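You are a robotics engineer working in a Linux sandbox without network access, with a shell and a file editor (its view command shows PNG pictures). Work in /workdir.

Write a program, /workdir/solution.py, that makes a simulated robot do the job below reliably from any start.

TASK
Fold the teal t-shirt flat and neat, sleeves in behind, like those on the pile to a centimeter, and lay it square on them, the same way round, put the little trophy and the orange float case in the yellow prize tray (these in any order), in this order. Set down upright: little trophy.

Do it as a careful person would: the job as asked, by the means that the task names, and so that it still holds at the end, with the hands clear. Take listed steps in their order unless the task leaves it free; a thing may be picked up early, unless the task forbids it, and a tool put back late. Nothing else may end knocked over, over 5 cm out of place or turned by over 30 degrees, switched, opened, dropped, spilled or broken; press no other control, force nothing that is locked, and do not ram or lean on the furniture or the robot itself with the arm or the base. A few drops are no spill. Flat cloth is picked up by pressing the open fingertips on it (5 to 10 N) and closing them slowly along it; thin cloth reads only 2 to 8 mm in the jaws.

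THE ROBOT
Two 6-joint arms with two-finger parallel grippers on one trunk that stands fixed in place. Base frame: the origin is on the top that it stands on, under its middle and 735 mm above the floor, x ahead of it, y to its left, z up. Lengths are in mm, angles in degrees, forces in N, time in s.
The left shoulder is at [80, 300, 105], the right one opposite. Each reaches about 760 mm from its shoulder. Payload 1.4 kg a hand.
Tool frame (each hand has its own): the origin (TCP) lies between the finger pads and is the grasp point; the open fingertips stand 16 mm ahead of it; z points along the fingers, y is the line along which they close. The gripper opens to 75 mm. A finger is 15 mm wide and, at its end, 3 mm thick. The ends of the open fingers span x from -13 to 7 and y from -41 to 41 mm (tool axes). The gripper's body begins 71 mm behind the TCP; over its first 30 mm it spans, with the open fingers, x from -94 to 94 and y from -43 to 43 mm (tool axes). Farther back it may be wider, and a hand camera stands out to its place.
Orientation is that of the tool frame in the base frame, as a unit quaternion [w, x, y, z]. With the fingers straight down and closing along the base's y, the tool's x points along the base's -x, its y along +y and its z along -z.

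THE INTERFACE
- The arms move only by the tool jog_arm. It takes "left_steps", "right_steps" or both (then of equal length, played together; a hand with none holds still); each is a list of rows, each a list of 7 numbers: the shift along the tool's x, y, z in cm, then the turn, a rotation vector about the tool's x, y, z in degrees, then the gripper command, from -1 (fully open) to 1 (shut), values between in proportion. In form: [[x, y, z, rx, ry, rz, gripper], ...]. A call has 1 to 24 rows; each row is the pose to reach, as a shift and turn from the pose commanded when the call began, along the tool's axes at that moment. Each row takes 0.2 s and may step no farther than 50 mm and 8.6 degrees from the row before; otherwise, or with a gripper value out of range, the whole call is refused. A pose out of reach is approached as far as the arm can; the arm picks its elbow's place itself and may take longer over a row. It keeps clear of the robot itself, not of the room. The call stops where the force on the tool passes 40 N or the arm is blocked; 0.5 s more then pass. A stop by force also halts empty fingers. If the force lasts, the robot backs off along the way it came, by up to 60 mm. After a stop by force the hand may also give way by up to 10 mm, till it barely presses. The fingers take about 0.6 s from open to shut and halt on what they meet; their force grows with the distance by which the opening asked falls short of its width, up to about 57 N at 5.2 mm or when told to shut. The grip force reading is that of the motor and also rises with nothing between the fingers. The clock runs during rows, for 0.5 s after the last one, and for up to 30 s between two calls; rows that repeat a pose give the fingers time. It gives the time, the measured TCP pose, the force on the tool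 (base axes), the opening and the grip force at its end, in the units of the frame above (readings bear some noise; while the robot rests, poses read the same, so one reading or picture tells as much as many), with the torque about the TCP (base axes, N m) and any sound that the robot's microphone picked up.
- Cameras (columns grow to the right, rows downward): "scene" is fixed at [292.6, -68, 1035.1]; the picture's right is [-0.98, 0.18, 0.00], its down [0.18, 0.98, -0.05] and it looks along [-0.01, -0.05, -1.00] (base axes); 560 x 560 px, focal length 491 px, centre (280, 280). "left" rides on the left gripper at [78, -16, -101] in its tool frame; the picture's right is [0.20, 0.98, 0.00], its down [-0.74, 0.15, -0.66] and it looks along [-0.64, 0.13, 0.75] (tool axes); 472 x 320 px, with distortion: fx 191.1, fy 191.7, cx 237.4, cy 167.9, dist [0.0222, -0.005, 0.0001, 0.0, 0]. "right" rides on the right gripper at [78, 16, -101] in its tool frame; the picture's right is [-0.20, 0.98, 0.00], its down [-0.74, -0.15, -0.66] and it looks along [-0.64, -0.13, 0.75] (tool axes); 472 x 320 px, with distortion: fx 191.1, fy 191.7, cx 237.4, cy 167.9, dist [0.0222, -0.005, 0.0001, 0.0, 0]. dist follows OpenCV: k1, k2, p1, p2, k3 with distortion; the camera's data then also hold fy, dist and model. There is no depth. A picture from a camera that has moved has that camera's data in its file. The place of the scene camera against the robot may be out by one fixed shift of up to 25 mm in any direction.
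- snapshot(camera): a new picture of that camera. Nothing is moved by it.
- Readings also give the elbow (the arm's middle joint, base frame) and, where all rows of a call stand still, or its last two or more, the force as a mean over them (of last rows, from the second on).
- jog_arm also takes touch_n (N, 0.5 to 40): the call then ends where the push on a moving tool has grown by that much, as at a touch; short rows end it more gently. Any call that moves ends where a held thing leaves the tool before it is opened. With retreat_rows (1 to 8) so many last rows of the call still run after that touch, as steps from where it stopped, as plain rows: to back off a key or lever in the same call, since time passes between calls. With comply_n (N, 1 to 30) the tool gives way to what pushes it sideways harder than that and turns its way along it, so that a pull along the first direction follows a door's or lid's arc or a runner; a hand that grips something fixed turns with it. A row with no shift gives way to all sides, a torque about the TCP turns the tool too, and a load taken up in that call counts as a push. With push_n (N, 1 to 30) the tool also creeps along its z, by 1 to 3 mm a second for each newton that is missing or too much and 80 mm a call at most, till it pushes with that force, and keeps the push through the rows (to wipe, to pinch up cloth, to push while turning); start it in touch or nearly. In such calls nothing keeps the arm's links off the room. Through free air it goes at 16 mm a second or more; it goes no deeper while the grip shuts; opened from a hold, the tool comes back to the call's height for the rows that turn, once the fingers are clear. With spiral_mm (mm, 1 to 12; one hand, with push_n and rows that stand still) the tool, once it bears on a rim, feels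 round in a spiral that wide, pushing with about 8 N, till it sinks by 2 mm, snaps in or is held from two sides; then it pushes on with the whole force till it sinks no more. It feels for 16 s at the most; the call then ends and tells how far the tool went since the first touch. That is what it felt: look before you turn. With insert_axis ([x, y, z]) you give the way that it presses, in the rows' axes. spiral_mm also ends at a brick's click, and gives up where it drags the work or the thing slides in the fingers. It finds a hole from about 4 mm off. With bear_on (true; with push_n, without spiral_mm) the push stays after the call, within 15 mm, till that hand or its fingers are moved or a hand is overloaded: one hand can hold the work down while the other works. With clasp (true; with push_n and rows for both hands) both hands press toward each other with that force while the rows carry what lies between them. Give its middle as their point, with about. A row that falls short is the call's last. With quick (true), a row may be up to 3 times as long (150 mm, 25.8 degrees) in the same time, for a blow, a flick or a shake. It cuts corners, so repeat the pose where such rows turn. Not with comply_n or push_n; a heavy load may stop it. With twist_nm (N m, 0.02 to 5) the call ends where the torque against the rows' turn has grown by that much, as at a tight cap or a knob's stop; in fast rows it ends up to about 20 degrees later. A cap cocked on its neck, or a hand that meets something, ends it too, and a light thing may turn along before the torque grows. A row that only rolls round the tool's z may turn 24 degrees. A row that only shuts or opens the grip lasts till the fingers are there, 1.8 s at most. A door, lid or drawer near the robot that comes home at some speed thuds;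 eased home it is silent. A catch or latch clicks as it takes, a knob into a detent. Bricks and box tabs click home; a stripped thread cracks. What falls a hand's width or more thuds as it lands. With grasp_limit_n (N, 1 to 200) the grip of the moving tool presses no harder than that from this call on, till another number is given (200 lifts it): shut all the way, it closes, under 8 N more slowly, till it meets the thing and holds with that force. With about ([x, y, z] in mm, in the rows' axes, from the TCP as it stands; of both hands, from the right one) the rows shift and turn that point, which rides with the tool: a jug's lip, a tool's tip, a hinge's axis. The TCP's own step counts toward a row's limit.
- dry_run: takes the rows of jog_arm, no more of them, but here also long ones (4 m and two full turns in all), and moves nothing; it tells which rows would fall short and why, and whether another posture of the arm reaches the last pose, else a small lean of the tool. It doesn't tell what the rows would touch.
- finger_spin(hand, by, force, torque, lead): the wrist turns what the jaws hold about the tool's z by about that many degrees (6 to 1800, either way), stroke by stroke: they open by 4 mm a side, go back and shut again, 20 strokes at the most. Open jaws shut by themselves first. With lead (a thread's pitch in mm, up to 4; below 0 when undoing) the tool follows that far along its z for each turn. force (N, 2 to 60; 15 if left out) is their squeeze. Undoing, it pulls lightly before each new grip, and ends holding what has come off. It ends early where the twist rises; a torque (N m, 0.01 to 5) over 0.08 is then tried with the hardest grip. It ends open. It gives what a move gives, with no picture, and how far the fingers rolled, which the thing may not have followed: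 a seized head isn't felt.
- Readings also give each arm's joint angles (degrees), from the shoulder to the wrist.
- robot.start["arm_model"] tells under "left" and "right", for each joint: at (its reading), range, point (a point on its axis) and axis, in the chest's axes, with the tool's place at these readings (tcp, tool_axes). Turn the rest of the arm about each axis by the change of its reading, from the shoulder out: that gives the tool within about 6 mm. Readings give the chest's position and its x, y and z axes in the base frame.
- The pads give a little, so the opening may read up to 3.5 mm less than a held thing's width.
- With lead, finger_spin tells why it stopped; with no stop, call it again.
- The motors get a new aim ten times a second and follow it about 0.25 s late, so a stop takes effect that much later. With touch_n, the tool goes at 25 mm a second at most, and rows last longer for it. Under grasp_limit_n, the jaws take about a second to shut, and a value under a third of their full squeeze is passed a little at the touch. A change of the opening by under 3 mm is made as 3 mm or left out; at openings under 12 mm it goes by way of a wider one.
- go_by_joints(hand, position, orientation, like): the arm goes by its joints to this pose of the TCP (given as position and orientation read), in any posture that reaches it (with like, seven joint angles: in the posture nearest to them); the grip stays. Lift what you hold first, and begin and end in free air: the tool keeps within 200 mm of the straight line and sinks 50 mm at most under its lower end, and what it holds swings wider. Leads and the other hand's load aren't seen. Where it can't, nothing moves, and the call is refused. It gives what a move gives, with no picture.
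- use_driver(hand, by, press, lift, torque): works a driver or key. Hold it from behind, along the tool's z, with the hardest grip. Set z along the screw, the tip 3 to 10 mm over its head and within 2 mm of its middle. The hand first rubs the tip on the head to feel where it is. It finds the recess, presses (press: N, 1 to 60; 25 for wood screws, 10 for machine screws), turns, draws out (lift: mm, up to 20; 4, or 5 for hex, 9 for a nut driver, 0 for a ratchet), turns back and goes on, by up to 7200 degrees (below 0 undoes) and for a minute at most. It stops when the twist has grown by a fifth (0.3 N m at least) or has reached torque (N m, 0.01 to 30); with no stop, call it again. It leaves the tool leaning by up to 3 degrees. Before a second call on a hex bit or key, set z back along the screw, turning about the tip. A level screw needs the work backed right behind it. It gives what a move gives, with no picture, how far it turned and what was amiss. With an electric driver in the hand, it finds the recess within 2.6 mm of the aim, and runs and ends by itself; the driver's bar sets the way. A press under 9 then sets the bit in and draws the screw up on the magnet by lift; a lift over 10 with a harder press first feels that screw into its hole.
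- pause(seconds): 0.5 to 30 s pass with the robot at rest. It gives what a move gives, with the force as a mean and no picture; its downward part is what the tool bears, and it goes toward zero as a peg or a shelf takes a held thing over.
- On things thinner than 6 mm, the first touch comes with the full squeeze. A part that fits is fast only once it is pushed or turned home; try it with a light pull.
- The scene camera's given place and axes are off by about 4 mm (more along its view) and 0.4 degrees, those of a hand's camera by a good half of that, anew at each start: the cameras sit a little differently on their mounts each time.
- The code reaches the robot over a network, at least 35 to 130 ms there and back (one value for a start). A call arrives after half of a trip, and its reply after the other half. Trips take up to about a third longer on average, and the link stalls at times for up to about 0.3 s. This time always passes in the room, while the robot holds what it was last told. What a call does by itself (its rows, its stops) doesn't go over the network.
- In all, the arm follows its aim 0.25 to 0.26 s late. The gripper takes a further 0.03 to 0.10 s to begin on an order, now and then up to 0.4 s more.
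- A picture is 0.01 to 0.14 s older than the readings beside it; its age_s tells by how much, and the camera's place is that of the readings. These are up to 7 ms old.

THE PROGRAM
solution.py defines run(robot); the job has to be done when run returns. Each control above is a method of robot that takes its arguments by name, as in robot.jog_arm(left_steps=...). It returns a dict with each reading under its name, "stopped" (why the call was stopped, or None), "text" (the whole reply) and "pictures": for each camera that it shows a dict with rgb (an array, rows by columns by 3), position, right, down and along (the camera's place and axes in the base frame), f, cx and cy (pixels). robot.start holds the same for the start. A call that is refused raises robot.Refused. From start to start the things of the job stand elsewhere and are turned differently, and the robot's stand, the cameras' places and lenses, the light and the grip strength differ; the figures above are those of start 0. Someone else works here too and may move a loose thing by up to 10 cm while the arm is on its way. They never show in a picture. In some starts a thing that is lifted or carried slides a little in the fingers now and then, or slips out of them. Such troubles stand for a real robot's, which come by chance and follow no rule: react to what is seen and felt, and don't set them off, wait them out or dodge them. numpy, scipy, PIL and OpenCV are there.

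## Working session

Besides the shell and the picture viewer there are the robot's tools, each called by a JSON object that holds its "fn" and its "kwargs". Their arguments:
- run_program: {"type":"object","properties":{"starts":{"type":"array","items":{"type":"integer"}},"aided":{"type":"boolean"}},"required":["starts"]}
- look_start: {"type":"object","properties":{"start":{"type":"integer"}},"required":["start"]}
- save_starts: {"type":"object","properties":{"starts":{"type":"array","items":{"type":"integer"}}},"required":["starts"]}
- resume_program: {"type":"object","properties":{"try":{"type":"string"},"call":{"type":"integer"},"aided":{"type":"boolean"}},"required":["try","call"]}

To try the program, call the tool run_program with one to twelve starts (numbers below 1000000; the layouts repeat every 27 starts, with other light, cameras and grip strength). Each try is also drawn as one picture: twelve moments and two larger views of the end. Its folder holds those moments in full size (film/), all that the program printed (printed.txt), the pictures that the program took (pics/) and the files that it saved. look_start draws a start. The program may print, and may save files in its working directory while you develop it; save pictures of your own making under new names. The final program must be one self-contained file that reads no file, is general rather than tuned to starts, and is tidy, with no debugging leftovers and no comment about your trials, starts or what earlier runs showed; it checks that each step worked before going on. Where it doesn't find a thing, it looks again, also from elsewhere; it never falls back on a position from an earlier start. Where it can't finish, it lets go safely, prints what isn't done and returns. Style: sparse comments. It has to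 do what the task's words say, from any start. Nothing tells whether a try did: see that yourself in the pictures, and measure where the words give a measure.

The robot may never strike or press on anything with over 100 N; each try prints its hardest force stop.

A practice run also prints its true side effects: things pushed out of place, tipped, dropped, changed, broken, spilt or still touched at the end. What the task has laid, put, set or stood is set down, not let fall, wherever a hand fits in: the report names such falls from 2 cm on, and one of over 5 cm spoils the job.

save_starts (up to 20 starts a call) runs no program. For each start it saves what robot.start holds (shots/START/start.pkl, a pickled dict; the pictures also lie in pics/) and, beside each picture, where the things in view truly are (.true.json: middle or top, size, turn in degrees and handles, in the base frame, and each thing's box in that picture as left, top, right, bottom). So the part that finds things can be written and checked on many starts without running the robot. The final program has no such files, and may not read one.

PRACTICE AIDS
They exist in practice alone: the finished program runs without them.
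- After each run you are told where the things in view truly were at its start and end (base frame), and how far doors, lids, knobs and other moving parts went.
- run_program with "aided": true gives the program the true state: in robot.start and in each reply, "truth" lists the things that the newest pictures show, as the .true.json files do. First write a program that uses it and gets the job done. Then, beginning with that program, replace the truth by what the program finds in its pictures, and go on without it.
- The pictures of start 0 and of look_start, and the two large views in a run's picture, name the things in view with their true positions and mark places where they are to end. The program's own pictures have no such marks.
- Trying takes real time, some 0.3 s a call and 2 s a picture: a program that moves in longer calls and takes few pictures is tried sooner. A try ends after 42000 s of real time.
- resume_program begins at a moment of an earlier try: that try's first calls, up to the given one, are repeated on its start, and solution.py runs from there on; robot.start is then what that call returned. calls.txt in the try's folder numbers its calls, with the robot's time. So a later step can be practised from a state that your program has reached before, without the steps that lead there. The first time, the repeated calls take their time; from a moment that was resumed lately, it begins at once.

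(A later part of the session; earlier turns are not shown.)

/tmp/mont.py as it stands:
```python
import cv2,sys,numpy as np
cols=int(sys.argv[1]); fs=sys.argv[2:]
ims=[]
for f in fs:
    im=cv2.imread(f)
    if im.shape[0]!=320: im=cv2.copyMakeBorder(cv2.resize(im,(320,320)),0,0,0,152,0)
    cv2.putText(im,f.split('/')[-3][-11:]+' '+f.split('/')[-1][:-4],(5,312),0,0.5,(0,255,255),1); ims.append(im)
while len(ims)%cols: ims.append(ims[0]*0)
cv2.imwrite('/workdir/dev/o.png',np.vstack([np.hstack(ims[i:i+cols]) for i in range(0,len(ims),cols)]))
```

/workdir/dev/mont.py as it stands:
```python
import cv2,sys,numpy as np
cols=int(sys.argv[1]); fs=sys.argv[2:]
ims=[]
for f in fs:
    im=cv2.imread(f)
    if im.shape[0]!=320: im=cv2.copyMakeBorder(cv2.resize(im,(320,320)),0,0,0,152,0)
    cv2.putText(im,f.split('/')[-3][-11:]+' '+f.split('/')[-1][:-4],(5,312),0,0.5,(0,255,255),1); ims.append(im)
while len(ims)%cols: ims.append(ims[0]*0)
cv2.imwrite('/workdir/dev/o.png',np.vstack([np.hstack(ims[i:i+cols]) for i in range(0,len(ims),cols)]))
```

```bash
cd /workdir; cat dev/src/d_find.py; cat dev/dbg.py | head -120
```

```text
TRAY, TROPHY, CASE = 'yellow prize tray', 'little trophy', 'orange float case'
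SIZES = {TRAY: (100, 130, 28), TROPHY: (34, 34, 52), CASE: (50, 34, 22)}
LEAST_FIT = {TRAY: 0.45, TROPHY: 0.15, CASE: 0.45}
TRAY_FLOOR = 4.0


def unit(deg):
    return rot(Z, deg)[:2, 0]


def block(length, width, low, high):
    return np.array([(a * length / 2, b * width / 2, z) for a in (1, -1) for b in (1, -1) for z in (low, high)], float)


def cone(*rings):
    return np.array([[*(r * unit(deg)), z] for r, z in rings for deg in range(0, 360, 30)])


# Convex parts, each with its colour; later ones hide earlier ones.
SHAPES = {TRAY: [('yellow', np.vstack([block(100, 118, 2, 28), block(88, 130, 2, 28)]))],
          TROPHY: [('black', block(34, 34, 0, 10)), ('gold', cone((7, 11), (3, 27))), ('gold', cone((7, 27), (12, 36), (14.5, 52)))],
          CASE: [('orange', block(50, 34, 0, 22)), ('white', block(42, 26, 22, 22))]}
# In the tray the trophy mirrors the yellow, all but the top of its base.
IN_TRAY = {TROPHY: [('grey', block(30, 30, 12, 12))] + [('any', part) for _, part in SHAPES[TROPHY][1:]], CASE: SHAPES[CASE]}


def ramp(x, low, high):
    return np.clip((x - low) / (high - low), 0, 1)


def colour_votes(view, near):
    """For each colour, how much each pixel speaks for it (up to 1) or against it (down to -1)."""
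    around = view.project(with_z([near[:2] + r * unit(deg) for r in (30, 50, 80, 110) for deg in range(0, 360, 10)], 0))
    seen = view.sees(around)
    shade = view.light / np.percentile(view.sample(view.light, around[seen]) if seen.sum() > 9 else view.light, 60)
    r, g, b = np.moveaxis(view.rgb / (view.light[..., None] + 10), -1, 0)
    warm, red, dark = ramp(r - b, 0.28, 0.5), ramp(r - g, 0.14, 0.28), ramp(shade, 0.75, 0.45)
    bright = ramp(shade, 1.0, 1.15)
    votes = dict(yellow=2 * warm * ramp(r - g, 0.32, 0.22) - 1 + np.maximum(dark, red) * (1 - warm * ramp(r - g, 0.32, 0.22)),
                 orange=2 * red * ramp(shade, 0.45, 0.7) * ramp(r - g, 0.65, 0.5) - 1,
                 white=(1 - np.maximum(red, warm)) * (0.3 + 0.7 * bright - 1.3 * dark) - 0.5 * np.maximum(red, warm),
                 black=2 * dark * (1 - warm * ramp(view.light, 25, 60)) - 1,
                 gold=1.5 * np.maximum(warm, ramp(shade, 1.15, 1.35)) - 1 + 0.7 * dark * (1 - warm),
                 grey=2 * ramp(r - b, 0.48, 0.32) - 1, any=0.0)
    return {colour: (vote * view.free).astype(np.float32) for colour, vote in votes.items()}


def fit_score(looks, parts, pose, floor, halo=0.0):
    """How well the pictures agree with the parts at a pose; with `halo`, like colours all round count against it."""
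    total = weight = 0.0
    for view, votes in looks:
        corners = [view.project(np.c_[placed(pose, part[:, :2]), part[:, 2] + floor]) for _, part in parts]
        low = np.clip(np.vstack(corners).min(0) - 6, 0, view.light.shape[::-1]).astype(int)
        high = np.clip(np.vstack(corners).max(0) + 7, 0, view.light.shape[::-1]).astype(int)
        if np.any(high - low < 4):
            continue
        window = np.s_[low[1]:high[1], low[0]:high[0]]
        labels = np.zeros((high - low)[::-1], np.uint8)
        for k, uv in enumerate(corners):
            cv2.fillConvexPoly(labels, cv2.convexHull(np.round((uv - low) * 16).astype(np.int32)), k + 1, shift=4)
        scale = (np.linalg.norm(view.pos - with_z(pose, 0)) / view.f[0]) if halo else view.pos[2] / view.f[0]
        total += scale * sum(votes[colour][window][labels == k + 1].sum() for k, (colour, _) in enumerate(parts))
        if halo:
            rim = (cv2.dilate(labels, np.ones((9, 9))) > 0) & (cv2.dilate(labels, np.ones((3, 3))) == 0)
            total -= scale * halo * np.maximum(votes[parts[0][0]][window][rim], 0).sum()
            telling = np.isin(labels, [k + 1 for k, (colour, _) in enumerate(parts) if colour != 'any'])
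            weight += scale * max(view.free[window][telling].sum(), 0.4 * telling.sum())
    return total / max(weight, 1) if halo else total


def climb(score, pose, steps):
    best = score(pose)
    for step in steps:
        for _ in range(12):
            tried = [pose + step * way for way in np.vstack([np.eye(3), -np.eye(3)]) * [1, 1, 2]]
            values = [score(other) for other in tried]
            if max(values) <= best:
                break
            best, pose = max(values), tried[np.argmax(values)]
    return best, pose


def locate(views, name, near, span, floor=0.0, parts=None):
    """The pose of a thing within `span` of a place, and how well it fits, up to 1."""
    parts = parts or SHAPES[name]
    looks = [(view, colour_votes(view, near)) for view in views]
    xs, ys = (at + np.arange(-span - 60, span + 61, 2.0) for at in near[:2])
    colour, size = parts[0][0], min(SIZES[name][:2])
    tops = [view.top_view(votes[colour], xs, ys, floor + parts[0][1][:, 2].mean()) for view, votes in looks]
    hits = sum(np.maximum(top, 0) * seen for top, seen in tops)
    spots = (cv2.GaussianBlur(hits, (0, 0), size / 6) - cv2.GaussianBlur(hits, (0, 0), size / 2.5))[30:-30, 30:-30]
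    peaks = np.argwhere((spots == cv2.dilate(spots, np.ones((13, 13)))) & (spots > 0.25 * spots.max()))
    found = [(-1.0, np.array(near, float))]

    def score(pose):
        return fit_score(looks, parts, pose, floor)

    steps = size / 3 * np.arange(-1.5, 2)
    for i, j in sorted(peaks + 30, key=lambda peak: -spots[tuple(peak - 30)])[:6]:
        starts = [np.array([xs[i] + dx, ys[j] + dy, yaw]) for dx in steps for dy in steps for yaw in range(0, 180, 30)]
        rough = max((climb(score, pose, [size / 8]) for pose in sorted(starts, key=score)[-6:]), key=lambda fit: fit[0])
        pose = climb(score, rough[1], [2, 1, 0.5])[1]
        # Any dark patch looks like the trophy's base, so its cup has to show as well.
        if name != TROPHY or fit_score(looks, parts[-1:], pose, floor, halo=0.01) > 0.15:
            found.append((fit_score(looks, parts, pose, floor, halo=1.0), pose))
    fit, pose = max(found, key=lambda fit: fit[0])
    return pose, fit


def search(bot, name, scene, tray=None):
    """Finds a thing outside the tray in the scene picture, or else with the right hand's camera from several places."""
    view = scene
    for tip in ([330, -330, 170], [300, -150, 170], [280, -450, 170], [400, -420, 130], None):
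        for arm in bot.arms:
            view.hide(block(140, 190, 0, 110) + [60, 270 * arm.side, 0])
        if tray is not None:
            view.hide(np.c_[placed(tray, block(90, 120, 0, 0)[:, :2]), [TRAY_FLOOR, 28] * 4])
        pose, fit = locate([view], name, np.array([400, -330, 0.0]), 300)
        log('search', name, pose, round(fit, 2), 'true', truth_of(name))  #D
        if FAKE: pose, fit = truth_of(name), 1  #D
        if fit > LEAST_FIT[name] or tip is None:
            break
        bot.travel(bot.right, tip, tool_axes(bearing(tip[:2] - bot.right.base), 15))
        view = bot.look(bot.right)
    if view is not scene:
        bot.park(bot.right)
    return pose if fit > LEAST_FIT[name] else None


def in_tray(views, tray):
    """The poses of the things that stand in the tray; the first picture is a close one."""
    found = {}
    places = placed(tray, [(u, v) for u in range(-30, 31, 6) for v in range(-48, 49, 6)])
    for name, count, least in ((CASE, 2, 0.35), (TROPHY, 1, 0.15)):
        looks = [(view, colour_votes(view, tray)) for view in views[:count]]

        def score(pose):
            inside = np.all(np.abs(local(tray, pose)) < np.array(SIZES[TRAY][:2]) / 2 - 14)
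            return fit_score(looks, IN_TRAY[name], pose, TRAY_FLOOR, halo=0.3) if inside else -1.0

        poses = [np.r_[xy, yaw] for xy in places for yaw in range(0, 180 if name == CASE else 90, 22)
                 if clearance(xy[None], [(pose, SIZES[other]) for other, pose in found.items()]) > 9]
        fit, pose = max((climb(score, pose, [3, 2, 1]) for pose in sorted(poses, key=score)[-8:]), key=lambda fit: fit[0])
        log('in tray', name, local(tray, pose), round(fit, 2), 'true', local(tray, truth_of(name)))  #D
        if fit > least:
            found[name] = pose
            for _, part in SHAPES[name]:
                views[0].hide(np.c_[placed(pose, part[:, :2]), part[:, 2] + TRAY_FLOOR])
    return found


def look_into_tray(bot, tray):
    arm = bot.right
    heading = bearing(tray[:2] - arm.base)
    tip = with_z(arm.base + max(arm.distance(tray) + 10, 200) * unit(heading), 100)
    bot.travel(arm, tip, tool_axes(heading))
    bot.move({arm: [arm.aim.but(gap=72)] * 2})
    view = bot.look(arm)
    keep(view, 'r_into')  #D
    bot.park(arm)
    seen, fit = locate([view], TRAY, tray, 40)
    log('into', seen, round(fit, 2))  #D
    if FAKE: fit = 1  #D
    return in_tray([view, bot.scene()], seen if fit > LEAST_FIT[TRAY] else tray) if fit > 0.25 else None


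def survey(bot, tray_filled=False):
    """The poses of the tray and its two things, and the names of those that stand in it."""
    for _ in range(3):
        scene = bot.scene()
        keep(scene, 'S_survey')  #D
        tray = search(bot, TRAY, scene)
        inside = look_into_tray(bot, tray) if tray_filled and tray is not None else {}
        if inside is not None:
            break
    else:
        raise Trouble('the inside of the tray was not seen')
    found = {name: inside[name] if name in inside else search(bot, name, scene, tray) for name in (TROPHY, CASE)}
    return {name: pose for name, pose in {TRAY: tray, **found}.items() if pose is not None}, set(inside)


def clearance(points, boxes):
    """The least gap between the points and the upright boxes (pose, size); below zero where they overlap."""
    gaps = [np.inf]
    for pose, size in boxes:
        beyond = np.abs(local(pose, points)) - np.array(size[:2]) / 2
        if np.shape(points)[-1] == 3:
            beyond = np.c_[beyond, points[:, 2] - size[2]]
        gaps.append((np.linalg.norm(np.maximum(beyond, 0), axis=-1) + np.minimum(beyond.max(-1), 0)).min())
    return min(gaps)


# The outline of a t-shirt of the pile, with its collar toward -u.
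PACKET = np.array([(-99.5, 0), (-101, 20), (-105, 35), (-110, 50), (-99, 62), (-90, 89), (-78, 92.5), (90, 91), (108, 76), (112.5, 20)])
PACKET = np.vstack([PACKET, PACKET[:0:-1] * [1, -1]])
PILE_SIZE = np.array([224.0, 186.0, 42.0])


# Where the fingertips go over a folded t-shirt, and which way the camera looks: for its edges, and for its print.
EDGE_LOOKS, PRINT_LOOKS = ((30, -45, 90), (-70, 0, 0), (30, 45, -90)), ((38, 10, -75), (38, 2, 75))


def packet_views(bot, pose, top, looks=EDGE_LOOKS, gap=72):
    """Pictures from above a folded t-shirt whose top is that high."""
    arm, views = bot.left, []
    for u, v, heading in looks:
        tip = with_z(placed(pose, [u, v]), max(top + 80, 115))
        outward = bearing(tip[:2] - arm.base)
        bot.travel(arm, tip, tool_axes(outward, 0, np.clip(wrapped(pose[2] + heading - outward), -100, 100)))
        if abs(arm.aim.gap - gap) > 3:
            bot.move({arm: [arm.aim.but(gap=gap)] * 2})
        views.append(bot.look(arm))
        keep(views[-1], 'l_packet')  #D
    bot.park(arm)
    return views


def spot_packet(views, guess, z, span, turned):
    grid = np.arange(-span, span + 1, 4.0)
    return match_outline(views, PACKET, z, guess[2] + np.arange(-turned, turned + 1, 3), guess[0] + grid, guess[1] + grid)


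def fit_pile(bot, pile):
    """The pose of the pile's top t-shirt from close by; None if it isn't near there."""
    for _ in range(3):
        views = packet_views(bot, pile, PILE_SIZE[2])
        if FAKE: return true_pile()  #D
        rough = spot_packet(views, pile, 27, 112, 30)[1]
        seen, fitting = fit_pose(views, rough, *edge_points(PACKET, 5), (8, 27), (24, 14, 10))
        log('pile', seen, fitting.mean(), 'true', true_pile())  #D
        moved, pile = np.linalg.norm(seen[:2] - pile[:2]), seen
        if fitting.mean() > 0.45 and moved < 30:
            return pile
    return None


def find_pile(bot, shirt):
    views = []
    for tip in ([230, 350, 175], [330, 440, 150], [350, 290, 150], [200, 440, 175]):
        bot.travel(bot.left, tip, tool_axes(bearing(tip[:2] - bot.left.base), 10))
        views.append(bot.look(bot.left))
        keep(views[-1], 'l_first')  #D
        for part in (OUTLINE[:, 0] < 190, np.abs(OUTLINE[:, 1]) < 170):
            views[-1].hide(with_z(placed(shirt, OUTLINE[part]), CLOTH_Z))
        score, pile = spot_packet(views, np.array([400, 400, 0]), 27, 300, 36)
        log('pile?', pile, score / len(views))  #D
        if FAKE: return true_pile()  #D
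        pile = fit_pile(bot, pile) if len(views) > 1 and score > 0.8 else None
        if pile is not None:
            return pile
    raise Trouble('the pile of t-shirts was not found')


def slope(at, edge):
    seen = np.isfinite(edge)
    return theilslopes(edge[seen], at[seen])[0]


def measure_packet(views, pose, z):
    """The pose of the box round a folded t-shirt, and its length and width; NaN for a length that isn't seen."""
    us, vs = np.arange(-75, 96, 5.0), np.arange(-70, 71, 4.0)
    for reach in (24, 18):
        left, right = (side_line(views, pose, us, v, z, reach) for v in (95, -95))
        fold, collar = end_line(views, pose, 112, vs, 1, z, reach), end_line(views, pose, -104, vs, -1, z, reach)
        if min(np.isfinite(edge).sum() for edge in (left, right, collar)) < 8:
            raise Trouble('the edges of the folded t-shirt were not seen')
        low = np.array([np.nanpercentile(collar, 3), np.nanpercentile(right, 15)])
        size = np.array([np.nanpercentile(fold, 85) if np.isfinite(fold).sum() > 7 else np.nan, np.nanpercentile(left, 85)]) - low
        pose = np.r_[placed(pose, low + np.where(np.isnan(size), PILE_SIZE[:2], size) / 2),
                     pose[2] + np.degrees(slope(us, left) + slope(us, right)) / 2]
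    return pose, size


def find_print(views, near, z):
    """The middle of the yellow print, in space, and the bearing across it; None if it isn't wholly seen."""
    xs, ys = (at + np.arange(-110, 111, 1.5) for at in near[:2])
    H, g, slants = np.diag([0, 0, 0.1]), 0.1 * z * Z, []
    for view in views:
        warm, seen = view.top_view((view.rgb[..., 0] - view.rgb[..., 2].astype(np.float32)) / (view.light + 10), xs, ys, z)
        teal, _ = view.top_view(view.teal, xs, ys, z)
        count, labels, stats, _ = cv2.connectedComponentsWithStats((warm > 0.15).astype(np.uint8))
        blobs = [labels == k for k in range(1, count) if 600 < stats[k, cv2.CC_STAT_AREA] < 1900]
        for blob in sorted(blobs, key=lambda blob: -warm[blob].sum()):
            inner, outer = (cv2.dilate(blob.astype(np.uint8), np.ones((k, k))) > 0 for k in (5, 9))
            if seen[inner].all() and warm[blob].mean() > 0.3 and np.mean(teal[outer & ~inner] > 0.15) > 0.7:
                i, j = np.nonzero(blob)
                (a, b), (_, c) = np.cov(xs[i], ys[j])
                slants.append(near[2] + wrapped(np.degrees(np.arctan2(2 * b, a - c)) / 2 - 90 - near[2], 180))
                ray = np.array([xs[i].mean(), ys[j].mean(), z]) - view.pos
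                across = np.eye(3) - np.outer(ray, ray) / (ray @ ray)
                H, g = H + across, g + across @ view.pos
                log('blob', blob.sum(), round(warm[blob].mean(), 2), round(np.mean(teal[outer & ~inner] > 0.15), 2))  #D
                break
    log('print', np.array(slants), np.linalg.solve(H, g) if slants else None)  #D
    return np.r_[np.linalg.solve(H, g)[:2], np.mean(slants)] if slants else None


import json, os, pickle, time
np.set_printoptions(precision=1, suppress=True, linewidth=200)
T0 = time.time()
LAST = {}


def log(*a):
    with open('log.txt', 'a') as f:
        print(f'[{time.time() - T0:.0f}]', *a, file=f)


_check = Bot.check
def check(self, arms):
    for arm in arms:
        tip, R = self.where(arm)
        log(f" t={self.read['t']:.1f} {arm.name[0]} aim={arm.aim[0]} d={tip - arm.aim[0]} dr={turn_vector(R @ arm.aim.R.T)} F={np.array(self.read[arm.name + '_ft_force'])} gap={self.opening(arm)} gf={self.read[arm.name + '_gripper_force']}", self.read['stopped'] or '')
        with open('joints.txt', 'a') as f:
            print(json.dumps([arm.name, arm.asked[2].tolist(), self.joints(arm).tolist(), self.read[arm.name + '_ft_force'], tip.tolist(), arm.aim[0].tolist(), self.read[arm.name + '_moment']]), file=f)
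    if self.read['stopped'] or 'reach' in self.read['text'] or 'short' in self.read['text']:
        log([l for l in self.read['text'].split('\n') if 'reach' in l or 'stop' in l or 'short' in l])
    _check(self, arms)
Bot.check = check


def snapshot(self, camera):
    r = self.robot.snapshot(camera=camera)
    LAST['truth'] = r.get('truth', [])
    for t in LAST['truth']:
        if 'centre' in t: LAST.setdefault('all', {})[t['name'] + str(t['name'].startswith('folded') and t['centre'][2] > 20)] = t
    return View(r['pictures'][camera])
Bot.snapshot = snapshot


def keep(view, tag):
    LAST['k'] = LAST.get('k', 0) + 1
    os.makedirs('v', exist_ok=True)
    name = f"v/{LAST['k']:02d}_{tag}"
    cv2.imwrite(name + '.png', view.rgb[:, :, ::-1])
    pickle.dump(dict(pos=view.pos, R=view.R, f=view.f, c=view.c, k=view.k, truth=LAST.get('truth'), all=LAST.get('all'), free=view.free > 0), open(name + '.pkl', 'wb'))
    log('pic', name)
    return view


def true_shirt():
    return [t for t in LAST['truth'] if t['name'] == 'teal t-shirt'][0]


def show(bot, tag, view=None):
    keep(view or bot.scene(), 'S_' + tag)
    try:
        t = true_shirt()
        log(tag, {k: t[k] for k in t if k not in ('name', 'box', 'corners')})
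    except IndexError:
        pass


def peek(bot, arm, tag):
    keep(bot.look(arm), arm.name[0] + '_' + tag)


def true_frame(side):
    t = true_shirt()
    k = 0 if side > 0 else 1
    seen = np.array([t['neck'], t['own_corners'][k], t['own_corners'][3 - k]])[:, :2]
    model = np.array([(0, 0), (434, 166.5 * side), (88, 252 * side)])
    return least_squares(lambda x: (placed(x, model) - seen).ravel(), np.r_[seen[0], 0]).x


def variant(robot):
    return VAR.get(round(float(robot.start['pictures']['scene']['f']), 1), '{}')


def save_cal(bot):
    pickle.dump((bot.scene_error, bot.left.errors, bot.right.errors), open('cal.pkl', 'wb'))
    log('cal', bot.scene_error, bot.left.errors, bot.right.errors)


FAKE = os.environ.get('FAKE')


def resume(robot, start, cal):
    first = robot.start
    robot.start = pickle.load(open(f'/workdir/shots/{start}/start.pkl', 'rb'))
    bot = Bot(robot)
    if not FAKE:
        bot.scene_error, bot.left.errors, bot.right.errors = pickle.load(open(f'/workdir/runs/{cal}/cal.pkl', 'rb'))
    bot.read = robot.pause(seconds=0.5)
    for arm in bot.arms:
        bot.adopt(arm, 30)
        bot.park(arm)
    return bot


def nth():
    """How many tries have been made since the build."""
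    return 0 if FAKE else max(int(d[:3]) for d in os.listdir('/workdir/runs') if os.path.exists(f'/workdir/runs/{d}/printed.txt')) - BUILT - 1


def truth_of(name):
    t = [t for t in LAST.get('all', {}).values() if t['name'] == name]
    if not t: return np.full(3, np.nan)
    t = max(t, key=lambda t: t['centre'][2])
    return np.r_[t['centre'][:2], t.get('yaw', 0)]


def true_pile():
    return truth_of('folded teal t-shirt') - [0, 0, 90]


def state(tag, frame):
    a = LAST.get('all', {})
    if 'teal t-shirtFalse' in a:
        t = a['teal t-shirtFalse']
        log('STATE', tag, 'centre', local(frame, t['centre']), 'neck', local(frame, t['neck']), 'top', t['top_z'], 'corners', local(frame, np.array(t['own_corners'])).ravel(),
            'pile', *[np.r_[local(frame, a[k]['centre']), a[k]['yaw'] - 90 - frame[2]] for k in ('folded teal t-shirtTrue', 'folded teal t-shirtFalse') if k in a])


def corners_log(bot, tag, pile, arm=None):
```

```bash
cd /workdir; python3 dev/mont.py 4 $(for s in 9 12 20 7; do n=$(ls runs/052_start$s/v/*l_edge.png | sed 's/.*v.//; s/_.*//'); ls runs/052_start$s/v/*l_packet.png | awk -F/ -v n=$n '{k=substr($4,1,2)+0; if (k<n) print}' | tail -3; ls runs/052_start$s/v/*l_packet.png | tail -4 | head -1; done ); for s in 9 12 20 7 19 24 11 0; do echo == $s; grep "fold \|corners\|packet \[\|shove\|STATE half" runs/052_start$s/log.txt | cut -c1-230; done
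```

```text
== 9
[2021] flap {'centre': [292.0, 69.0, 4.0], 'top_z': 19.0, 'own_corners': [[528.0, 192.0, 2.0], [514.0, 5.0, 12.0], [184.0, 93.0, 13.0], [186.0, 295.0, 2.0]], 'lies_open': 0.8, 'neck': [88.0, 46.0, 2.0]}
[2021] fold -1 [-91.2 -92.3 -92.  -91.4 -90.8 -90.8 -90.2 -89.1 -88.1 -87.6 -86.8 -85.3]
[2809] flap {'centre': [297.0, -48.0, 8.0], 'top_z': 31.0, 'own_corners': [[522.0, -54.0, 21.0], [510.0, -73.0, 11.0], [199.0, -2.0, 15.0], [195.0, -105.0, 14.0]], 'lies_open': 0.49, 'neck': [99.0, -25.0, 2.0]}
[2810] fold 1 [91.6 94.3 92.2 90.2 87.2 85.6 83.  80.3 76.4 72.8 74.1 74.9]
[2976] corners [24.4 94.6] [ 15.2 -81.1] grips [44.3 71.5] [ 35.  -58.6] middle -8.017140435641604
[3263] halfheld {'centre': [461.0, -60.0, 15.0], 'top_z': 43.0, 'own_corners': [[546.0, -42.0, 14.0], [536.0, -68.0, 11.0], [502.0, -23.0, 27.0], [443.0, -84.0, 12.0]], 'lies_open': 0.27, 'neck': [577.0, -55.0, 2.0]}
[3263] STATE halfheld centre [374.2  -8.8] neck [490.   -0.6] top 43.0 corners [458.7  11.6 449.4 -14.7 414.2  29.4 356.9 -33.3] pile [341.  504.5   8.6] [341.2 496.5   6.6]
[3330] half {'centre': [460.0, -60.0, 15.0], 'top_z': 43.0, 'own_corners': [[545.0, -42.0, 15.0], [535.0, -68.0, 11.0], [501.0, -24.0, 27.0], [442.0, -83.0, 11.0]], 'lies_open': 0.28, 'neck': [577.0, -54.0, 2.0]}
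[3330] STATE half centre [373.2  -8.8] neck [490.    0.4] top 43.0 corners [457.7  11.5 448.4 -14.7 413.2  28.3 355.8 -32.3] pile [341.  504.5   8.6] [341.2 496.5   6.6]
[3380] shove left [468.6 -59.5 178.4] [370.  150.  178.4] level 15.292759458308081 tilt 23.624999999999993
[3626] packet [400.9 149.  215.1] [226.1 186. ] 2.774478330658106
[3626] STATE packet centre [14.  -2.5] neck [-104.   -5.] top 42.0 corners [-72.4 -17.5 -60.9   7.5 -32.4 -37.1  32.3  20.1] pile [-209.2 -225.7 -208.1] [-204.6 -219.2 -210.1]
[3659] shove left [400.9 149.  215.1] [370.  150.    5.7] level 9.000950131652278 tilt 0.0
[4100] packet [358.6 152.1   9.2] [228.6 181.4] 2.8018232263178757
[4100] STATE packet centre [13.9 -4.3] neck [-104.    -6.5] top 40.0 corners [-73.4 -17.5 -63.4   6.2 -31.2 -38.6  31.7  18.1] pile [130.7 284.7  -2.2] [129.4 276.8  -4.2]
[4172] shove left [358.6 152.1   9.2] [473.4 184.9   6.5] level 12.777210777218588 tilt 0.0
[4369] packet [466.9 184.3   4.8] [228.6 182. ] 2.785514205682273
[4369] STATE packet centre [13.8 -4.4] neck [-104.9   -7.6] top 40.0 corners [-73.7 -18.2 -63.7   5.1 -30.3 -39.9  31.6  17.2] pile [ -2.4 270.9   2.2] [ -3.  262.9   0.2]
== 12
[1866] flap {'centre': [286.0, -89.0, 4.0], 'top_z': 20.0, 'own_corners': [[516.0, -39.0, 11.0], [516.0, -223.0, 2.0], [168.0, -307.0, 2.0], [177.0, -118.0, 10.0]], 'lies_open': 0.78, 'neck': [85.0, -52.0, 2.0]}
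[1866] fold 1 [87.9 86.7 86.6 86.3 86.7 88.2 89.  89.3 89.8 89.6 87.1 85.3]
[3115] flap {'centre': [299.0, 40.0, 8.0], 'top_z': 34.0, 'own_corners': [[525.0, 60.0, 10.0], [529.0, 5.0, 23.0], [196.0, 96.0, 17.0], [190.0, -25.0, 10.0]], 'lies_open': 0.5, 'neck': [97.0, 35.0, 2.0]}
[3115] fold -1 [-82.5 -82.6 -82.6 -84.  -83.1 -83.3 -80.  -76.9 -74.7 -73.9 -72.3 -68. ]
[3278] corners [14.6 85.7] [ 15.1 -82.7] grips [34.7 64.3] [ 36.6 -59.6] middle 8.56951771309299
[3497] halfheld {'centre': [467.0, 45.0, 14.0], 'top_z': 53.0, 'own_corners': [[545.0, 59.0, 10.0], [548.0, -2.0, 9.0], [496.0, 99.0, 9.0], [519.0, -5.0, 14.0]], 'lies_open': 0.24, 'neck': [562.0, 43.0, 42.0]}
[3497] STATE halfheld centre [374.6   2.7] neck [469.6  -0.2] top 53.0 corners [452.7  16.  455.1 -45.1 404.1  56.4 426.1 -47.8] pile [262.  245.8   5.4] [261.9 238.8   3.4]
[3567] half {'centre': [466.0, 45.0, 14.0], 'top_z': 43.0, 'own_corners': [[545.0, 59.0, 10.0], [547.0, -1.0, 11.0], [495.0, 99.0, 9.0], [520.0, -4.0, 19.0]], 'lies_open': 0.26, 'neck': [586.0, 44.0, 2.0]}
[3567] STATE half centre [373.6   2.7] neck [493.6   0.6] top 43.0 corners [452.7  16.  454.2 -44.1 403.1  56.4 427.1 -46.8] pile [262.  245.8   5.4] [261.9 238.8   3.4]
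[3607] shove left [469.2  50.9 180.6] [320.  -50.  180.6] level 9.332863645050601 tilt 12.375000000000012
[3841] packet [333.4 -55.2 182.9] [229.1 178.7] 2.707797427652733
[3841] STATE packet centre [9.5 1.3] neck [-109.4    6.4] top 44.0 corners [-70.2  -9.7 -70.1  51.4 -22.3 -52.2 -41.9  53. ] pile [ -36.1 -340.8 -176.9] [ -35.7 -333.8 -178.9]
[3890] shove right [333.4 -55.2 182.9] [320.  -50.    6.2] level 8.503362192640603 tilt 0.0
[4382] packet [312.2 -43.5  -3.6] [226.2 176.7] 2.809907370116794
[4382] STATE packet centre [ 7.8 -0. ] neck [-109.5    1.6] top 44.0 corners [-72.5 -13.1 -71.4  48.1 -22.9 -54.1 -42.4  48.9] pile [ 19.1 332.3   9.6] [ 19.5 325.3   7.6]
[4456] shove left [312.2 -43.5  -3.6] [379.9  15.8   6. ] level 11.238645906571252 tilt 0.75000000000014
[4679] packet [379.4  15.9   7.7] [227.1 176.8] 2.7960495862303505
[4679] STATE packet centre [7.7 0.1] neck [-109.8    3.9] top 44.0 corners [-71.7 -12.4 -70.4  49.  -22.7 -53.3 -41.2  49.1] pile [  9.2 272.3  -1.7] [  8.3 265.4  -3.7]
== 20
[2006] flap {'centre': [290.0, 77.0, 4.0], 'top_z': 19.0, 'own_corners': [[520.0, 211.0, 2.0], [518.0, 31.0, 18.0], [180.0, 103.0, 13.0], [173.0, 294.0, 2.0]], 'lies_open': 0.8, 'neck': [88.0, 41.0, 2.0]}
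[2006] fold -1 [-87.2 -86.9 -87.7 -86.8 -87.1 -88.  -87.7 -87.3 -86.4 -85.7 -83.7 -80. ]
[2975] flap {'centre': [291.0, -48.0, 7.0], 'top_z': 31.0, 'own_corners': [[517.0, -42.0, 12.0], [511.0, -61.0, 17.0], [186.0, 13.0, 15.0], [186.0, -111.0, 18.0]], 'lies_open': 0.48, 'neck': [91.0, -36.0, 2.0]}
[2975] fold 1 [90.3 89.  88.2 85.8 83.5 81.7 79.8 77.5 78.  78.4 80.3 80.6]
[3151] corners [21.6 90.1] [ 16.2 -79.4] grips [40.9 68.7] [ 35.5 -56.1] middle -2.3881652022484996
[3406] halfheld {'centre': [459.0, -53.0, 15.0], 'top_z': 60.0, 'own_corners': [[529.0, -41.0, 8.0], [528.0, -59.0, 9.0], [507.0, 4.0, 14.0], [488.0, -100.0, 8.0]], 'lies_open': 0.25, 'neck': [546.0, -50.0, 48.0]}
[3406] STATE halfheld centre [377.4  -2.4] neck [464.4   1.5] top 60.0 corners [447.3  10.3 446.5  -7.7 424.9  55.1 406.9 -49.1] pile [427.4 496.1  -1.4] [428.4 495.1  -4.4]
[3480] half {'centre': [458.0, -52.0, 14.0], 'top_z': 49.0, 'own_corners': [[529.0, -41.0, 9.0], [528.0, -59.0, 9.0], [506.0, 5.0, 14.0], [487.0, -100.0, 8.0]], 'lies_open': 0.28, 'neck': [581.0, -49.0, 2.0]}
[3480] STATE half centre [376.4  -1.4] neck [499.4   2.8] top 49.0 corners [447.3  10.3 446.5  -7.7 423.9  56.1 405.9 -49.1] pile [427.4 496.1  -1.4] [428.4 495.1  -4.4]
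[3520] shove left [462.5 -53.  179.4] [370.  150.  179.4] level 9.918040927970956 tilt 22.500000000000004
[3742] packet [382.6 149.8 183.9] [232.5 180.1] 2.6612
[3742] STATE packet centre [10.5 -1.9] neck [-112.7    0.5] top 48.0 corners [-61.3 -10.  -60.    7.9 -39.4 -56.6 -17.2  48.1] pile [-151.4 -285.5 -185.9] [-152.3 -284.4 -188.9]
[3787] shove left [382.6 149.8 183.9] [370. 150.  -3.] level 7.273391573193804 tilt 0.0
[4323] packet [360.2 149.5   2.4] [234.  178.6] 2.7501007658202337
[4323] STATE packet centre [ 9.8 -0.9] neck [-113.3   -0.8] top 49.0 corners [-62.6  -8.9 -60.9   9.1 -38.6 -55.9 -19.3  47.4] pile [165.8 289.   -4.4] [166.8 287.9  -7.4]
[4387] shove left [360.2 149.5   2.4] [499.9 174.   -3. ] level 7.455154319815952 tilt 7.500000000000012
[4621] packet [497.1 174.6  -4.8] [233.4 178.4] 2.5718274188821826
[4621] STATE packet centre [ 9.1 -1.8] neck [-114.3   -2.1] top 49.0 corners [-63.5  -9.9 -62.    8.3 -39.4 -58.  -20.1  46.9] pile [ -5.6 270.9   2.8] [ -4.5 270.   -0.2]
== 7
[2186] flap {'centre': [287.0, -73.0, 4.0], 'top_z': 26.0, 'own_corners': [[508.0, -10.0, 20.0], [521.0, -199.0, 3.0], [176.0, -296.0, 2.0], [180.0, -103.0, 10.0]], 'lies_open': 0.79, 'neck': [86.0, -44.0, 2.0]}
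[2186] fold 1 [89.5 89.8 89.6 88.3 86.6 88.2 88.6 88.2 87.6 87.3 85.3 81.9]
[3049] flap {'centre': [304.0, 50.0, 7.0], 'top_z': 26.0, 'own_corners': [[522.0, 83.0, 16.0], [533.0, 45.0, 18.0], [192.0, 102.0, 14.0], [202.0, 14.0, 18.0]], 'lies_open': 0.52, 'neck': [103.0, 32.0, 2.0]}
[3049] fold -1 [-81.5 -85.4 -87.7 -89.  -89.2 -89.9 -89.8 -90.2 -90.3 -90.4 -89.3 -88.8]
[3201] corners [15.3 89.2] [ 14.  -82.9] grips [34.4 65.8] [ 32.8 -60.3] middle -2.233071598920497
[3410] halfheld {'centre': [466.0, 59.0, 14.0], 'top_z': 46.0, 'own_corners': [[531.0, 86.0, 11.0], [548.0, 45.0, 10.0], [467.0, 89.0, 17.0], [504.0, 30.0, 12.0]], 'lies_open': 0.27, 'neck': [587.0, 67.0, 10.0]}
[3410] STATE halfheld centre [368.5  -5.7] neck [489.8  -8.1] top 46.0 corners [435.6  15.7 449.  -26.7 372.1  24.1 403.9 -37.8] pile [407.5 261.  -26.9] [408.8 251.8 -29.9]
[3476] half {'centre': [466.0, 59.0, 14.0], 'top_z': 38.0, 'own_corners': [[530.0, 86.0, 11.0], [547.0, 46.0, 10.0], [467.0, 89.0, 17.0], [503.0, 30.0, 12.0]], 'lies_open': 0.28, 'neck': [586.0, 66.0, 2.0]}
[3476] STATE half centre [368.5  -5.7] neck [488.7  -9. ] top 38.0 corners [434.6  15.7 448.1 -25.6 372.1  24.1 402.9 -37.7] pile [407.5 261.  -26.9] [408.8 251.8 -29.9]
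[3521] shove left [473.8  63.1 184.9] [350.   90.  184.9] level 6.941836257639039 tilt 8.624999999999991
[3666] packet [360.3  91.7 187.1] [230.1 183. ] 0.8567990373044525
[3666] STATE packet centre [12.6  2.2] neck [-106.7    7. ] top 34.0 corners [-52.2 -16.9 -66.2  24.1  11.3 -24.9 -20.5  35.5] pile [-150.1 -219.4 -209.1] [-150.9 -210.2 -212.1]
[3718] shove left [360.3  91.7 187.1] [350.   90.  -23.3] level 8.106968479262227 tilt 0.0
[4129] packet [340.2  90.5 -23.3] [230.1 183. ] 0.8916496945010183
[4129] STATE packet centre [11.7  0.2] neck [-107.8    2. ] top 33.0 corners [-55.8 -20.2 -68.2  21.3   9.4 -24.8 -24.   34.9] pile [ 36.1 274.3   1.3] [ 41.5 266.8  -1.7]
[4199] shove left [340.2  90.5 -23.3] [374.4  80.3 -23.1] level 7.981218648659034 tilt 0.0
[4343] packet [368.9  82.9 -22.1] [232.8 182.6] 2.763548383555801
[4343] STATE packet centre [12.1 -0.4] neck [-107.5    1.8] top 32.0 corners [-54.5 -19.8 -66.9  21.5  10.2 -24.9 -23.3  33.8] pile [ 12.7 269.6   0.1] [ 18.  262.   -2.9]
== 19
[1978] flap {'centre': [286.0, 81.0, 4.0], 'top_z': 19.0, 'own_corners': [[518.0, 209.0, 2.0], [510.0, 51.0, 17.0], [174.0, 117.0, 12.0], [171.0, 295.0, 2.0]], 'lies_open': 0.76, 'neck': [85.0, 42.0, 2.0]}
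[1978] fold -1 [-78.6 -78.9 -78.3 -77.5 -77.  -76.8 -75.5 -74.7 -73.4 -72.  -70.4 -67.5]
[2784] flap {'centre': [296.0, -40.0, 7.0], 'top_z': 27.0, 'own_corners': [[524.0, -29.0, 17.0], [514.0, -52.0, 12.0], [195.0, 17.0, 17.0], [188.0, -95.0, 17.0]], 'lies_open': 0.5, 'neck': [97.0, -30.0, 2.0]}
[2784] fold 1 [ 95.   94.8  94.3  94.2  95.   98.2  99.2 101.4 102.8 103.4 101.4 101.3]
[2944] corners [18.9 95.4] [ 16.2 -76.4] grips [39.  73.6] [ 35.5 -52. ] middle 16.933500431488376
[3272] halfheld {'centre': [459.0, -45.0, 14.0], 'top_z': 45.0, 'own_corners': [[537.0, -28.0, 9.0], [528.0, -52.0, 10.0], [504.0, 15.0, 18.0], [443.0, -40.0, 16.0]], 'lies_open': 0.26, 'neck': [580.0, -52.0, 16.0]}
[3272] STATE halfheld centre [370.5  18. ] neck [491.7  19.2] top 45.0 corners [447.2  40.2 439.8  15.7 411.3  80.9 354.2  21.9] pile [296.8 495.1   1.9] [298.9 494.2  -0.1]
[3366] half {'centre': [458.0, -45.0, 14.0], 'top_z': 35.0, 'own_corners': [[537.0, -28.0, 9.0], [528.0, -52.0, 10.0], [503.0, 15.0, 20.0], [442.0, -40.0, 16.0]], 'lies_open': 0.27, 'neck': [577.0, -50.0, 2.0]}
[3366] STATE half centre [369.5  17.9] neck [488.6  21. ] top 35.0 corners [447.2  40.2 439.8  15.7 410.3  80.8 353.2  21.8] pile [296.8 495.1   1.9] [298.9 494.2  -0.1]
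[3410] shove left [467.9 -46.6 176.1] [370.  150.  176.1] level 13.96076637302761 tilt 25.125000000000007
[3624] packet [378.1 148.7 179.2] [230.7 179.2] 2.2209718856719567
[3624] STATE packet centre [10.1 -1.1] neck [-109.     0.3] top 32.0 corners [-69.7 -18.2 -60.    5.9 -36.1 -63.8  26.2  -8.9] pile [ -36.1 -287.8 -181.2] [ -38.1 -286.8 -183.2]
[3662] shove left [378.1 148.7 179.2] [370.  150.   -3.3] level 9.914168833177827 tilt 0.0
[4170] packet [361.3 152.3   4.8] [232.3 190. ] 2.381162324649299
[4170] STATE packet centre [ 9.5 -3.1] neck [-109.7   -0.2] top 33.0 corners [-72.1 -18.4 -62.    5.9 -37.6 -62.4  25.8 -11.5] pile [ 80.1 278.   -6.8] [ 82.  276.8  -8.8]
[4240] shove left [361.3 152.3   4.8] [401.6 160.2  -3.8] level 10.699113700785267 tilt 0.0
[4412] packet [393.4 156.2  -9.1] [230.4 181.7] 2.451224407868326
[4412] STATE packet centre [ 9.9 -0.6] neck [-109.7   -0.6] top 32.0 corners [-71.4 -17.8 -62.1   6.  -36.  -61.7  26.3  -8.1] pile [-20.1 280.2   7.1] [-18.  279.5   5.1]
[4461] shove left [393.4 156.2  -9.1] [401.6 160.2  -3.8] level 9.71056344903978 tilt 0.0
[4675] packet [396.3 157.6  -4.2] [229.7 182.7] 2.4180062346136455
[4675] STATE packet centre [9.7 0.1] neck [-109.5   -1.7] top 32.0 corners [-70.1 -18.9 -60.9   5.9 -35.8 -62.5  27.3  -7.6] pile [  1.1 279.2   2.2] [  3.2 278.3   0.2]
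== 24
[1984] flap {'centre': [283.0, -73.0, 4.0], 'top_z': 21.0, 'own_corners': [[505.0, -13.0, 14.0], [518.0, -197.0, 2.0], [174.0, -295.0, 2.0], [178.0, -109.0, 12.0]], 'lies_open': 0.78, 'neck': [80.0, -45.0, 2.0]}
[1984] fold 1 [88.  87.2 87.1 86.2 85.2 85.7 86.3 86.4 85.9 84.9 82.  78. ]
[2875] flap {'centre': [290.0, 44.0, 7.0], 'top_z': 22.0, 'own_corners': [[513.0, 68.0, 12.0], [511.0, 43.0, 18.0], [181.0, 96.0, 17.0], [186.0, -16.0, 14.0]], 'lies_open': 0.51, 'neck': [89.0, 37.0, 2.0]}
[2875] fold -1 [-89.7 -91.  -91.1 -91.6 -91.2 -90.9 -89.8 -88.3 -87.  -85.8 -84.1 -83.4]
[3057] corners [12.7 86.9] [ 12. -90.] grips [34.5 63.6] [ 32.6 -68.2] middle -0.4643556509739921
[3345] halfheld {'centre': [461.0, 53.0, 14.0], 'top_z': 45.0, 'own_corners': [[538.0, 60.0, 10.0], [534.0, 38.0, 9.0], [461.0, 79.0, 9.0], [511.0, 3.0, 21.0]], 'lies_open': 0.26, 'neck': [575.0, 56.0, 24.0]}
[3345] STATE halfheld centre [375.    1.1] neck [489.    0.1] top 45.0 corners [452.2   5.4 447.4 -16.4 375.9  27.1 423.2 -50.6] pile [292.7 332.3  -3. ] [293.6 330.2  -6. ]
[3412] half {'centre': [460.0, 53.0, 13.0], 'top_z': 33.0, 'own_corners': [[537.0, 60.0, 10.0], [533.0, 38.0, 9.0], [461.0, 79.0, 9.0], [510.0, 3.0, 21.0]], 'lies_open': 0.28, 'neck': [577.0, 58.0, 2.0]}
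[3412] STATE half centre [374.    1.2] neck [491.1   2. ] top 33.0 corners [451.2   5.4 446.4 -16.4 375.9  27.1 422.2 -50.6] pile [292.7 332.3  -3. ] [293.6 330.2  -6. ]
[3452] shove left [460.4  51.4 182. ] [350. 100. 182.] level 12.070567193956034 tilt 10.874999999999988
[3622] packet [363.1 104.2 182.2] [231.7 186.4] 0.8800162140251317
[3622] STATE packet centre [12.2  1.7] neck [-105.    -1.8] top 33.0 corners [-65.1  -4.4 -60.3  17.5  12.3 -23.3 -35.9  52.6] pile [ -14.4 -276.5 -183.2] [ -15.3 -274.4 -186.2]
[3660] shove left [363.1 104.2 182.2] [350.  100.   -2.2] level 11.768647708864558 tilt 0.0
[4209] packet [346.1  98.7  -1.4] [229.4 183.8] 0.9057443365695793
[4209] STATE packet centre [8.8 1.5] neck [-107.1   -4.3] top 33.0 corners [-72.   -4.5 -65.6  17.7   7.4 -21.5 -43.3  48.3] pile [ 14.1 282.7   0.4] [ 15.1 280.7  -2.6]
[4274] shove left [346.1  98.7  -1.4] [358.2 105.7  -1.8] level 10.018490922262602 tilt 0.0
[4419] packet [355.6 107.2  -1.5] [227.7 184.3] 2.8744987971130715
[4419] STATE packet centre [9.3 1. ] neck [-106.6   -4. ] top 33.0 corners [-71.6  -4.1 -65.1  18.1   6.9 -22.1 -41.9  48.7] pile [  4.1 274.    0.5] [  5.2 272.   -2.5]
== 11
[2099] flap {'centre': [292.0, -65.0, 5.0], 'top_z': 26.0, 'own_corners': [[516.0, 6.0, 10.0], [529.0, -187.0, 2.0], [186.0, -292.0, 2.0], [188.0, -88.0, 13.0]], 'lies_open': 0.8, 'neck': [90.0, -42.0, 2.0]}
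[2099] fold 1 [96.9 96.5 94.9 92.9 91.6 92.6 92.4 91.6 91.5 91.  89.5 87.3]
[2905] flap {'centre': [292.0, 54.0, 7.0], 'top_z': 24.0, 'own_corners': [[514.0, 85.0, 12.0], [518.0, 53.0, 19.0], [184.0, 112.0, 16.0], [189.0, 19.0, 17.0]], 'lies_open': 0.52, 'neck': [91.0, 41.0, 2.0]}
[2906] fold -1 [-79.3 -82.4 -84.2 -85.1 -86.5 -87.  -86.8 -86.5 -86.3 -85.8 -84.5 -84. ]
[3074] corners [14.2 97.3] [ 11.5 -80.6] grips [34.4 76.4] [ 31.4 -56.6] middle 2.3810646045799815
[3341] halfheld {'centre': [451.0, 58.0, 14.0], 'top_z': 38.0, 'own_corners': [[520.0, 84.0, 6.0], [528.0, 43.0, 8.0], [450.0, 92.0, 11.0], [499.0, 23.0, 15.0]], 'lies_open': 0.28, 'neck': [572.0, 59.0, 2.0]}
[3341] STATE halfheld centre [363.7  -1.5] neck [484.6  -6.7] top 38.0 corners [433.9  21.  439.8 -20.4 364.4  32.5 409.9 -38.9] pile [338.  318.3 -15.9] [339.9 317.2 -18.9]
[3404] half {'centre': [451.0, 57.0, 14.0], 'top_z': 33.0, 'own_corners': [[520.0, 84.0, 7.0], [527.0, 43.0, 8.0], [449.0, 92.0, 11.0], [499.0, 23.0, 16.0]], 'lies_open': 0.29, 'neck': [570.0, 60.0, 2.0]}
[3404] STATE half centre [363.7  -2.5] neck [482.7  -5.6] top 33.0 corners [433.9  21.  438.8 -20.3 363.4  32.6 409.9 -38.9] pile [338.  318.3 -15.9] [339.9 317.2 -18.9]
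[3445] shove left [461.9  62.4 182.9] [340.  110.  182.9] level 7.4715502743837465 tilt 8.624999999999991
[3619] packet [347.1 108.7 184.9] [232.9 188.4] 2.4868314093051676
[3619] STATE packet centre [11.3  0.8] neck [-105.9    3.9] top 33.0 corners [-57.9 -21.4 -63.4  19.3  11.5 -31.4 -34.8  36.9] pile [ -84.7 -260.9 -197.9] [ -86.6 -259.8 -200.9]
[3658] shove left [347.1 108.7 184.9] [340.  110.  -14.4] level 9.393820910499864 tilt 0.0
[4141] packet [328.9 112.5 -17.7] [232.3 185.3] 2.686471296668005
[4141] STATE packet centre [10.1 -1.5] neck [-109.1    0.2] top 32.0 corners [-62.3 -24.7 -66.2  17.1   8.4 -32.5 -37.9  30.4] pile [ -4.  275.4   4.7] [ -1.8 275.    1.7]
[4206] shove left [328.9 112.5 -17.7] [344.9 113.  -14. ] level 7.788337465113322 tilt 0.0
[4359] packet [345.  117.8 -10. ] [231.2 191.9] 2.579348743847931
[4359] STATE packet centre [ 8.9 -4.3] neck [-111.1   -3.1] top 32.0 corners [-62.1 -28.  -66.2  12.9   7.4 -36.  -39.4  27.8] pile [ 18.2 265.4  -3. ] [ 20.4 264.8  -6. ]
[4400] shove left [345.  117.8 -10. ] [344.9 113.  -14. ] level 7.152135045257346 tilt 0.0
[4589] packet [345.6 112.5 -14.2] [231.1 186.6] 2.6098529996027016
[4589] STATE packet centre [ 7.8 -0.6] neck [-111.3    1.3] top 32.0 corners [-63.7 -23.8 -66.9  17.7   6.7 -32.8 -39.3  30.8] pile [ -3.1 271.    1.2] [ -1.  270.6  -1.8]
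== 0
[1919] flap {'centre': [290.0, 73.0, 4.0], 'top_z': 20.0, 'own_corners': [[521.0, 207.0, 2.0], [516.0, 17.0, 18.0], [185.0, 85.0, 10.0], [175.0, 293.0, 2.0]], 'lies_open': 0.79, 'neck': [88.0, 42.0, 2.0]}
[1919] fold -1 [-90.9 -91.6 -91.3 -90.7 -89.9 -90.5 -90.3 -90.  -90.  -89.7 -87.  -84.3]
[2946] flap {'centre': [293.0, -46.0, 8.0], 'top_z': 29.0, 'own_corners': [[521.0, -15.0, 11.0], [511.0, -57.0, 17.0], [190.0, -5.0, 13.0], [196.0, -115.0, 16.0]], 'lies_open': 0.52, 'neck': [92.0, -40.0, 2.0]}
[2947] fold 1 [87.2 88.3 88.5 86.8 87.5 88.4 90.1 90.  88.6 86.4 86.8 90.6]
[3113] corners [18.2 87.2] [ 13.9 -85.6] grips [36.7 66. ] [ 33.2 -63.1] middle -1.6460484184068092
[3376] halfheld {'centre': [460.0, -40.0, 15.0], 'top_z': 39.0, 'own_corners': [[540.0, -11.0, 11.0], [539.0, -55.0, 12.0], [494.0, 9.0, 23.0], [470.0, -79.0, 11.0]], 'lies_open': 0.27, 'neck': [576.0, -28.0, 4.0]}
[3376] STATE halfheld centre [373.8  -1. ] neck [490.1   7.6] top 39.0 corners [454.6  25.6 452.3 -18.3 409.2  47.  382.6 -40.3] pile [341.7 471.1   5.3] [341.5 464.1   2.3]
[3457] half {'centre': [459.0, -40.0, 15.0], 'top_z': 39.0, 'own_corners': [[540.0, -10.0, 11.0], [538.0, -54.0, 12.0], [492.0, 10.0, 23.0], [469.0, -79.0, 11.0]], 'lies_open': 0.27, 'neck': [574.0, -27.0, 2.0]}
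[3457] STATE half centre [372.8  -1. ] neck [488.1   8.6] top 39.0 corners [454.6  26.6 451.3 -17.3 407.2  48.  381.6 -40.3] pile [341.7 471.1   5.3] [341.5 464.1   2.3]
[3496] shove left [464.3 -40.5 181.7] [370.  150.  181.7] level 9.79689916571375 tilt 19.874999999999996
[3701] packet [392.4 155.9 205.1] [228.3 185.9] 0.9259259259259259
[3701] STATE packet centre [12.8  0.5] neck [-103.8   -3.4] top 35.0 corners [-70.7 -20.  -64.7  21.3 -26.2 -47.5   6.4  41.1] pile [-136.1 -240.  -198.1] [-133.2 -233.7 -201.1]
[3738] shove left [392.4 155.9 205.1] [370.  150.    5.8] level 8.069757931033632 tilt 0.0
[4235] packet [353.8 144.    4.7] [231.4 186.5] 0.8887096774193548
[4235] STATE packet centre [12.2 -1. ] neck [-104.8   -8.4] top 33.0 corners [-72.9 -23.1 -66.7  15.5 -24.  -50.2   2.3  37.9] pile [ 83.6 281.1   2.3] [ 83.  274.1  -0.7]
[4304] shove left [353.8 144.    4.7] [441.5 162.2   5.7] level 7.500773547117296 tilt 0.0
[4480] packet [436.5 162.1   6.5] [227.2 187.8] 2.8697576707409276
[4480] STATE packet centre [11.4 -2.4] neck [-106.2   -9.2] top 33.0 corners [-73.5 -23.  -67.1  15.6 -25.3 -50.6   2.8  37.8] pile [  7.9 269.7   0.5] [  7.1 262.8  -2.5]
```

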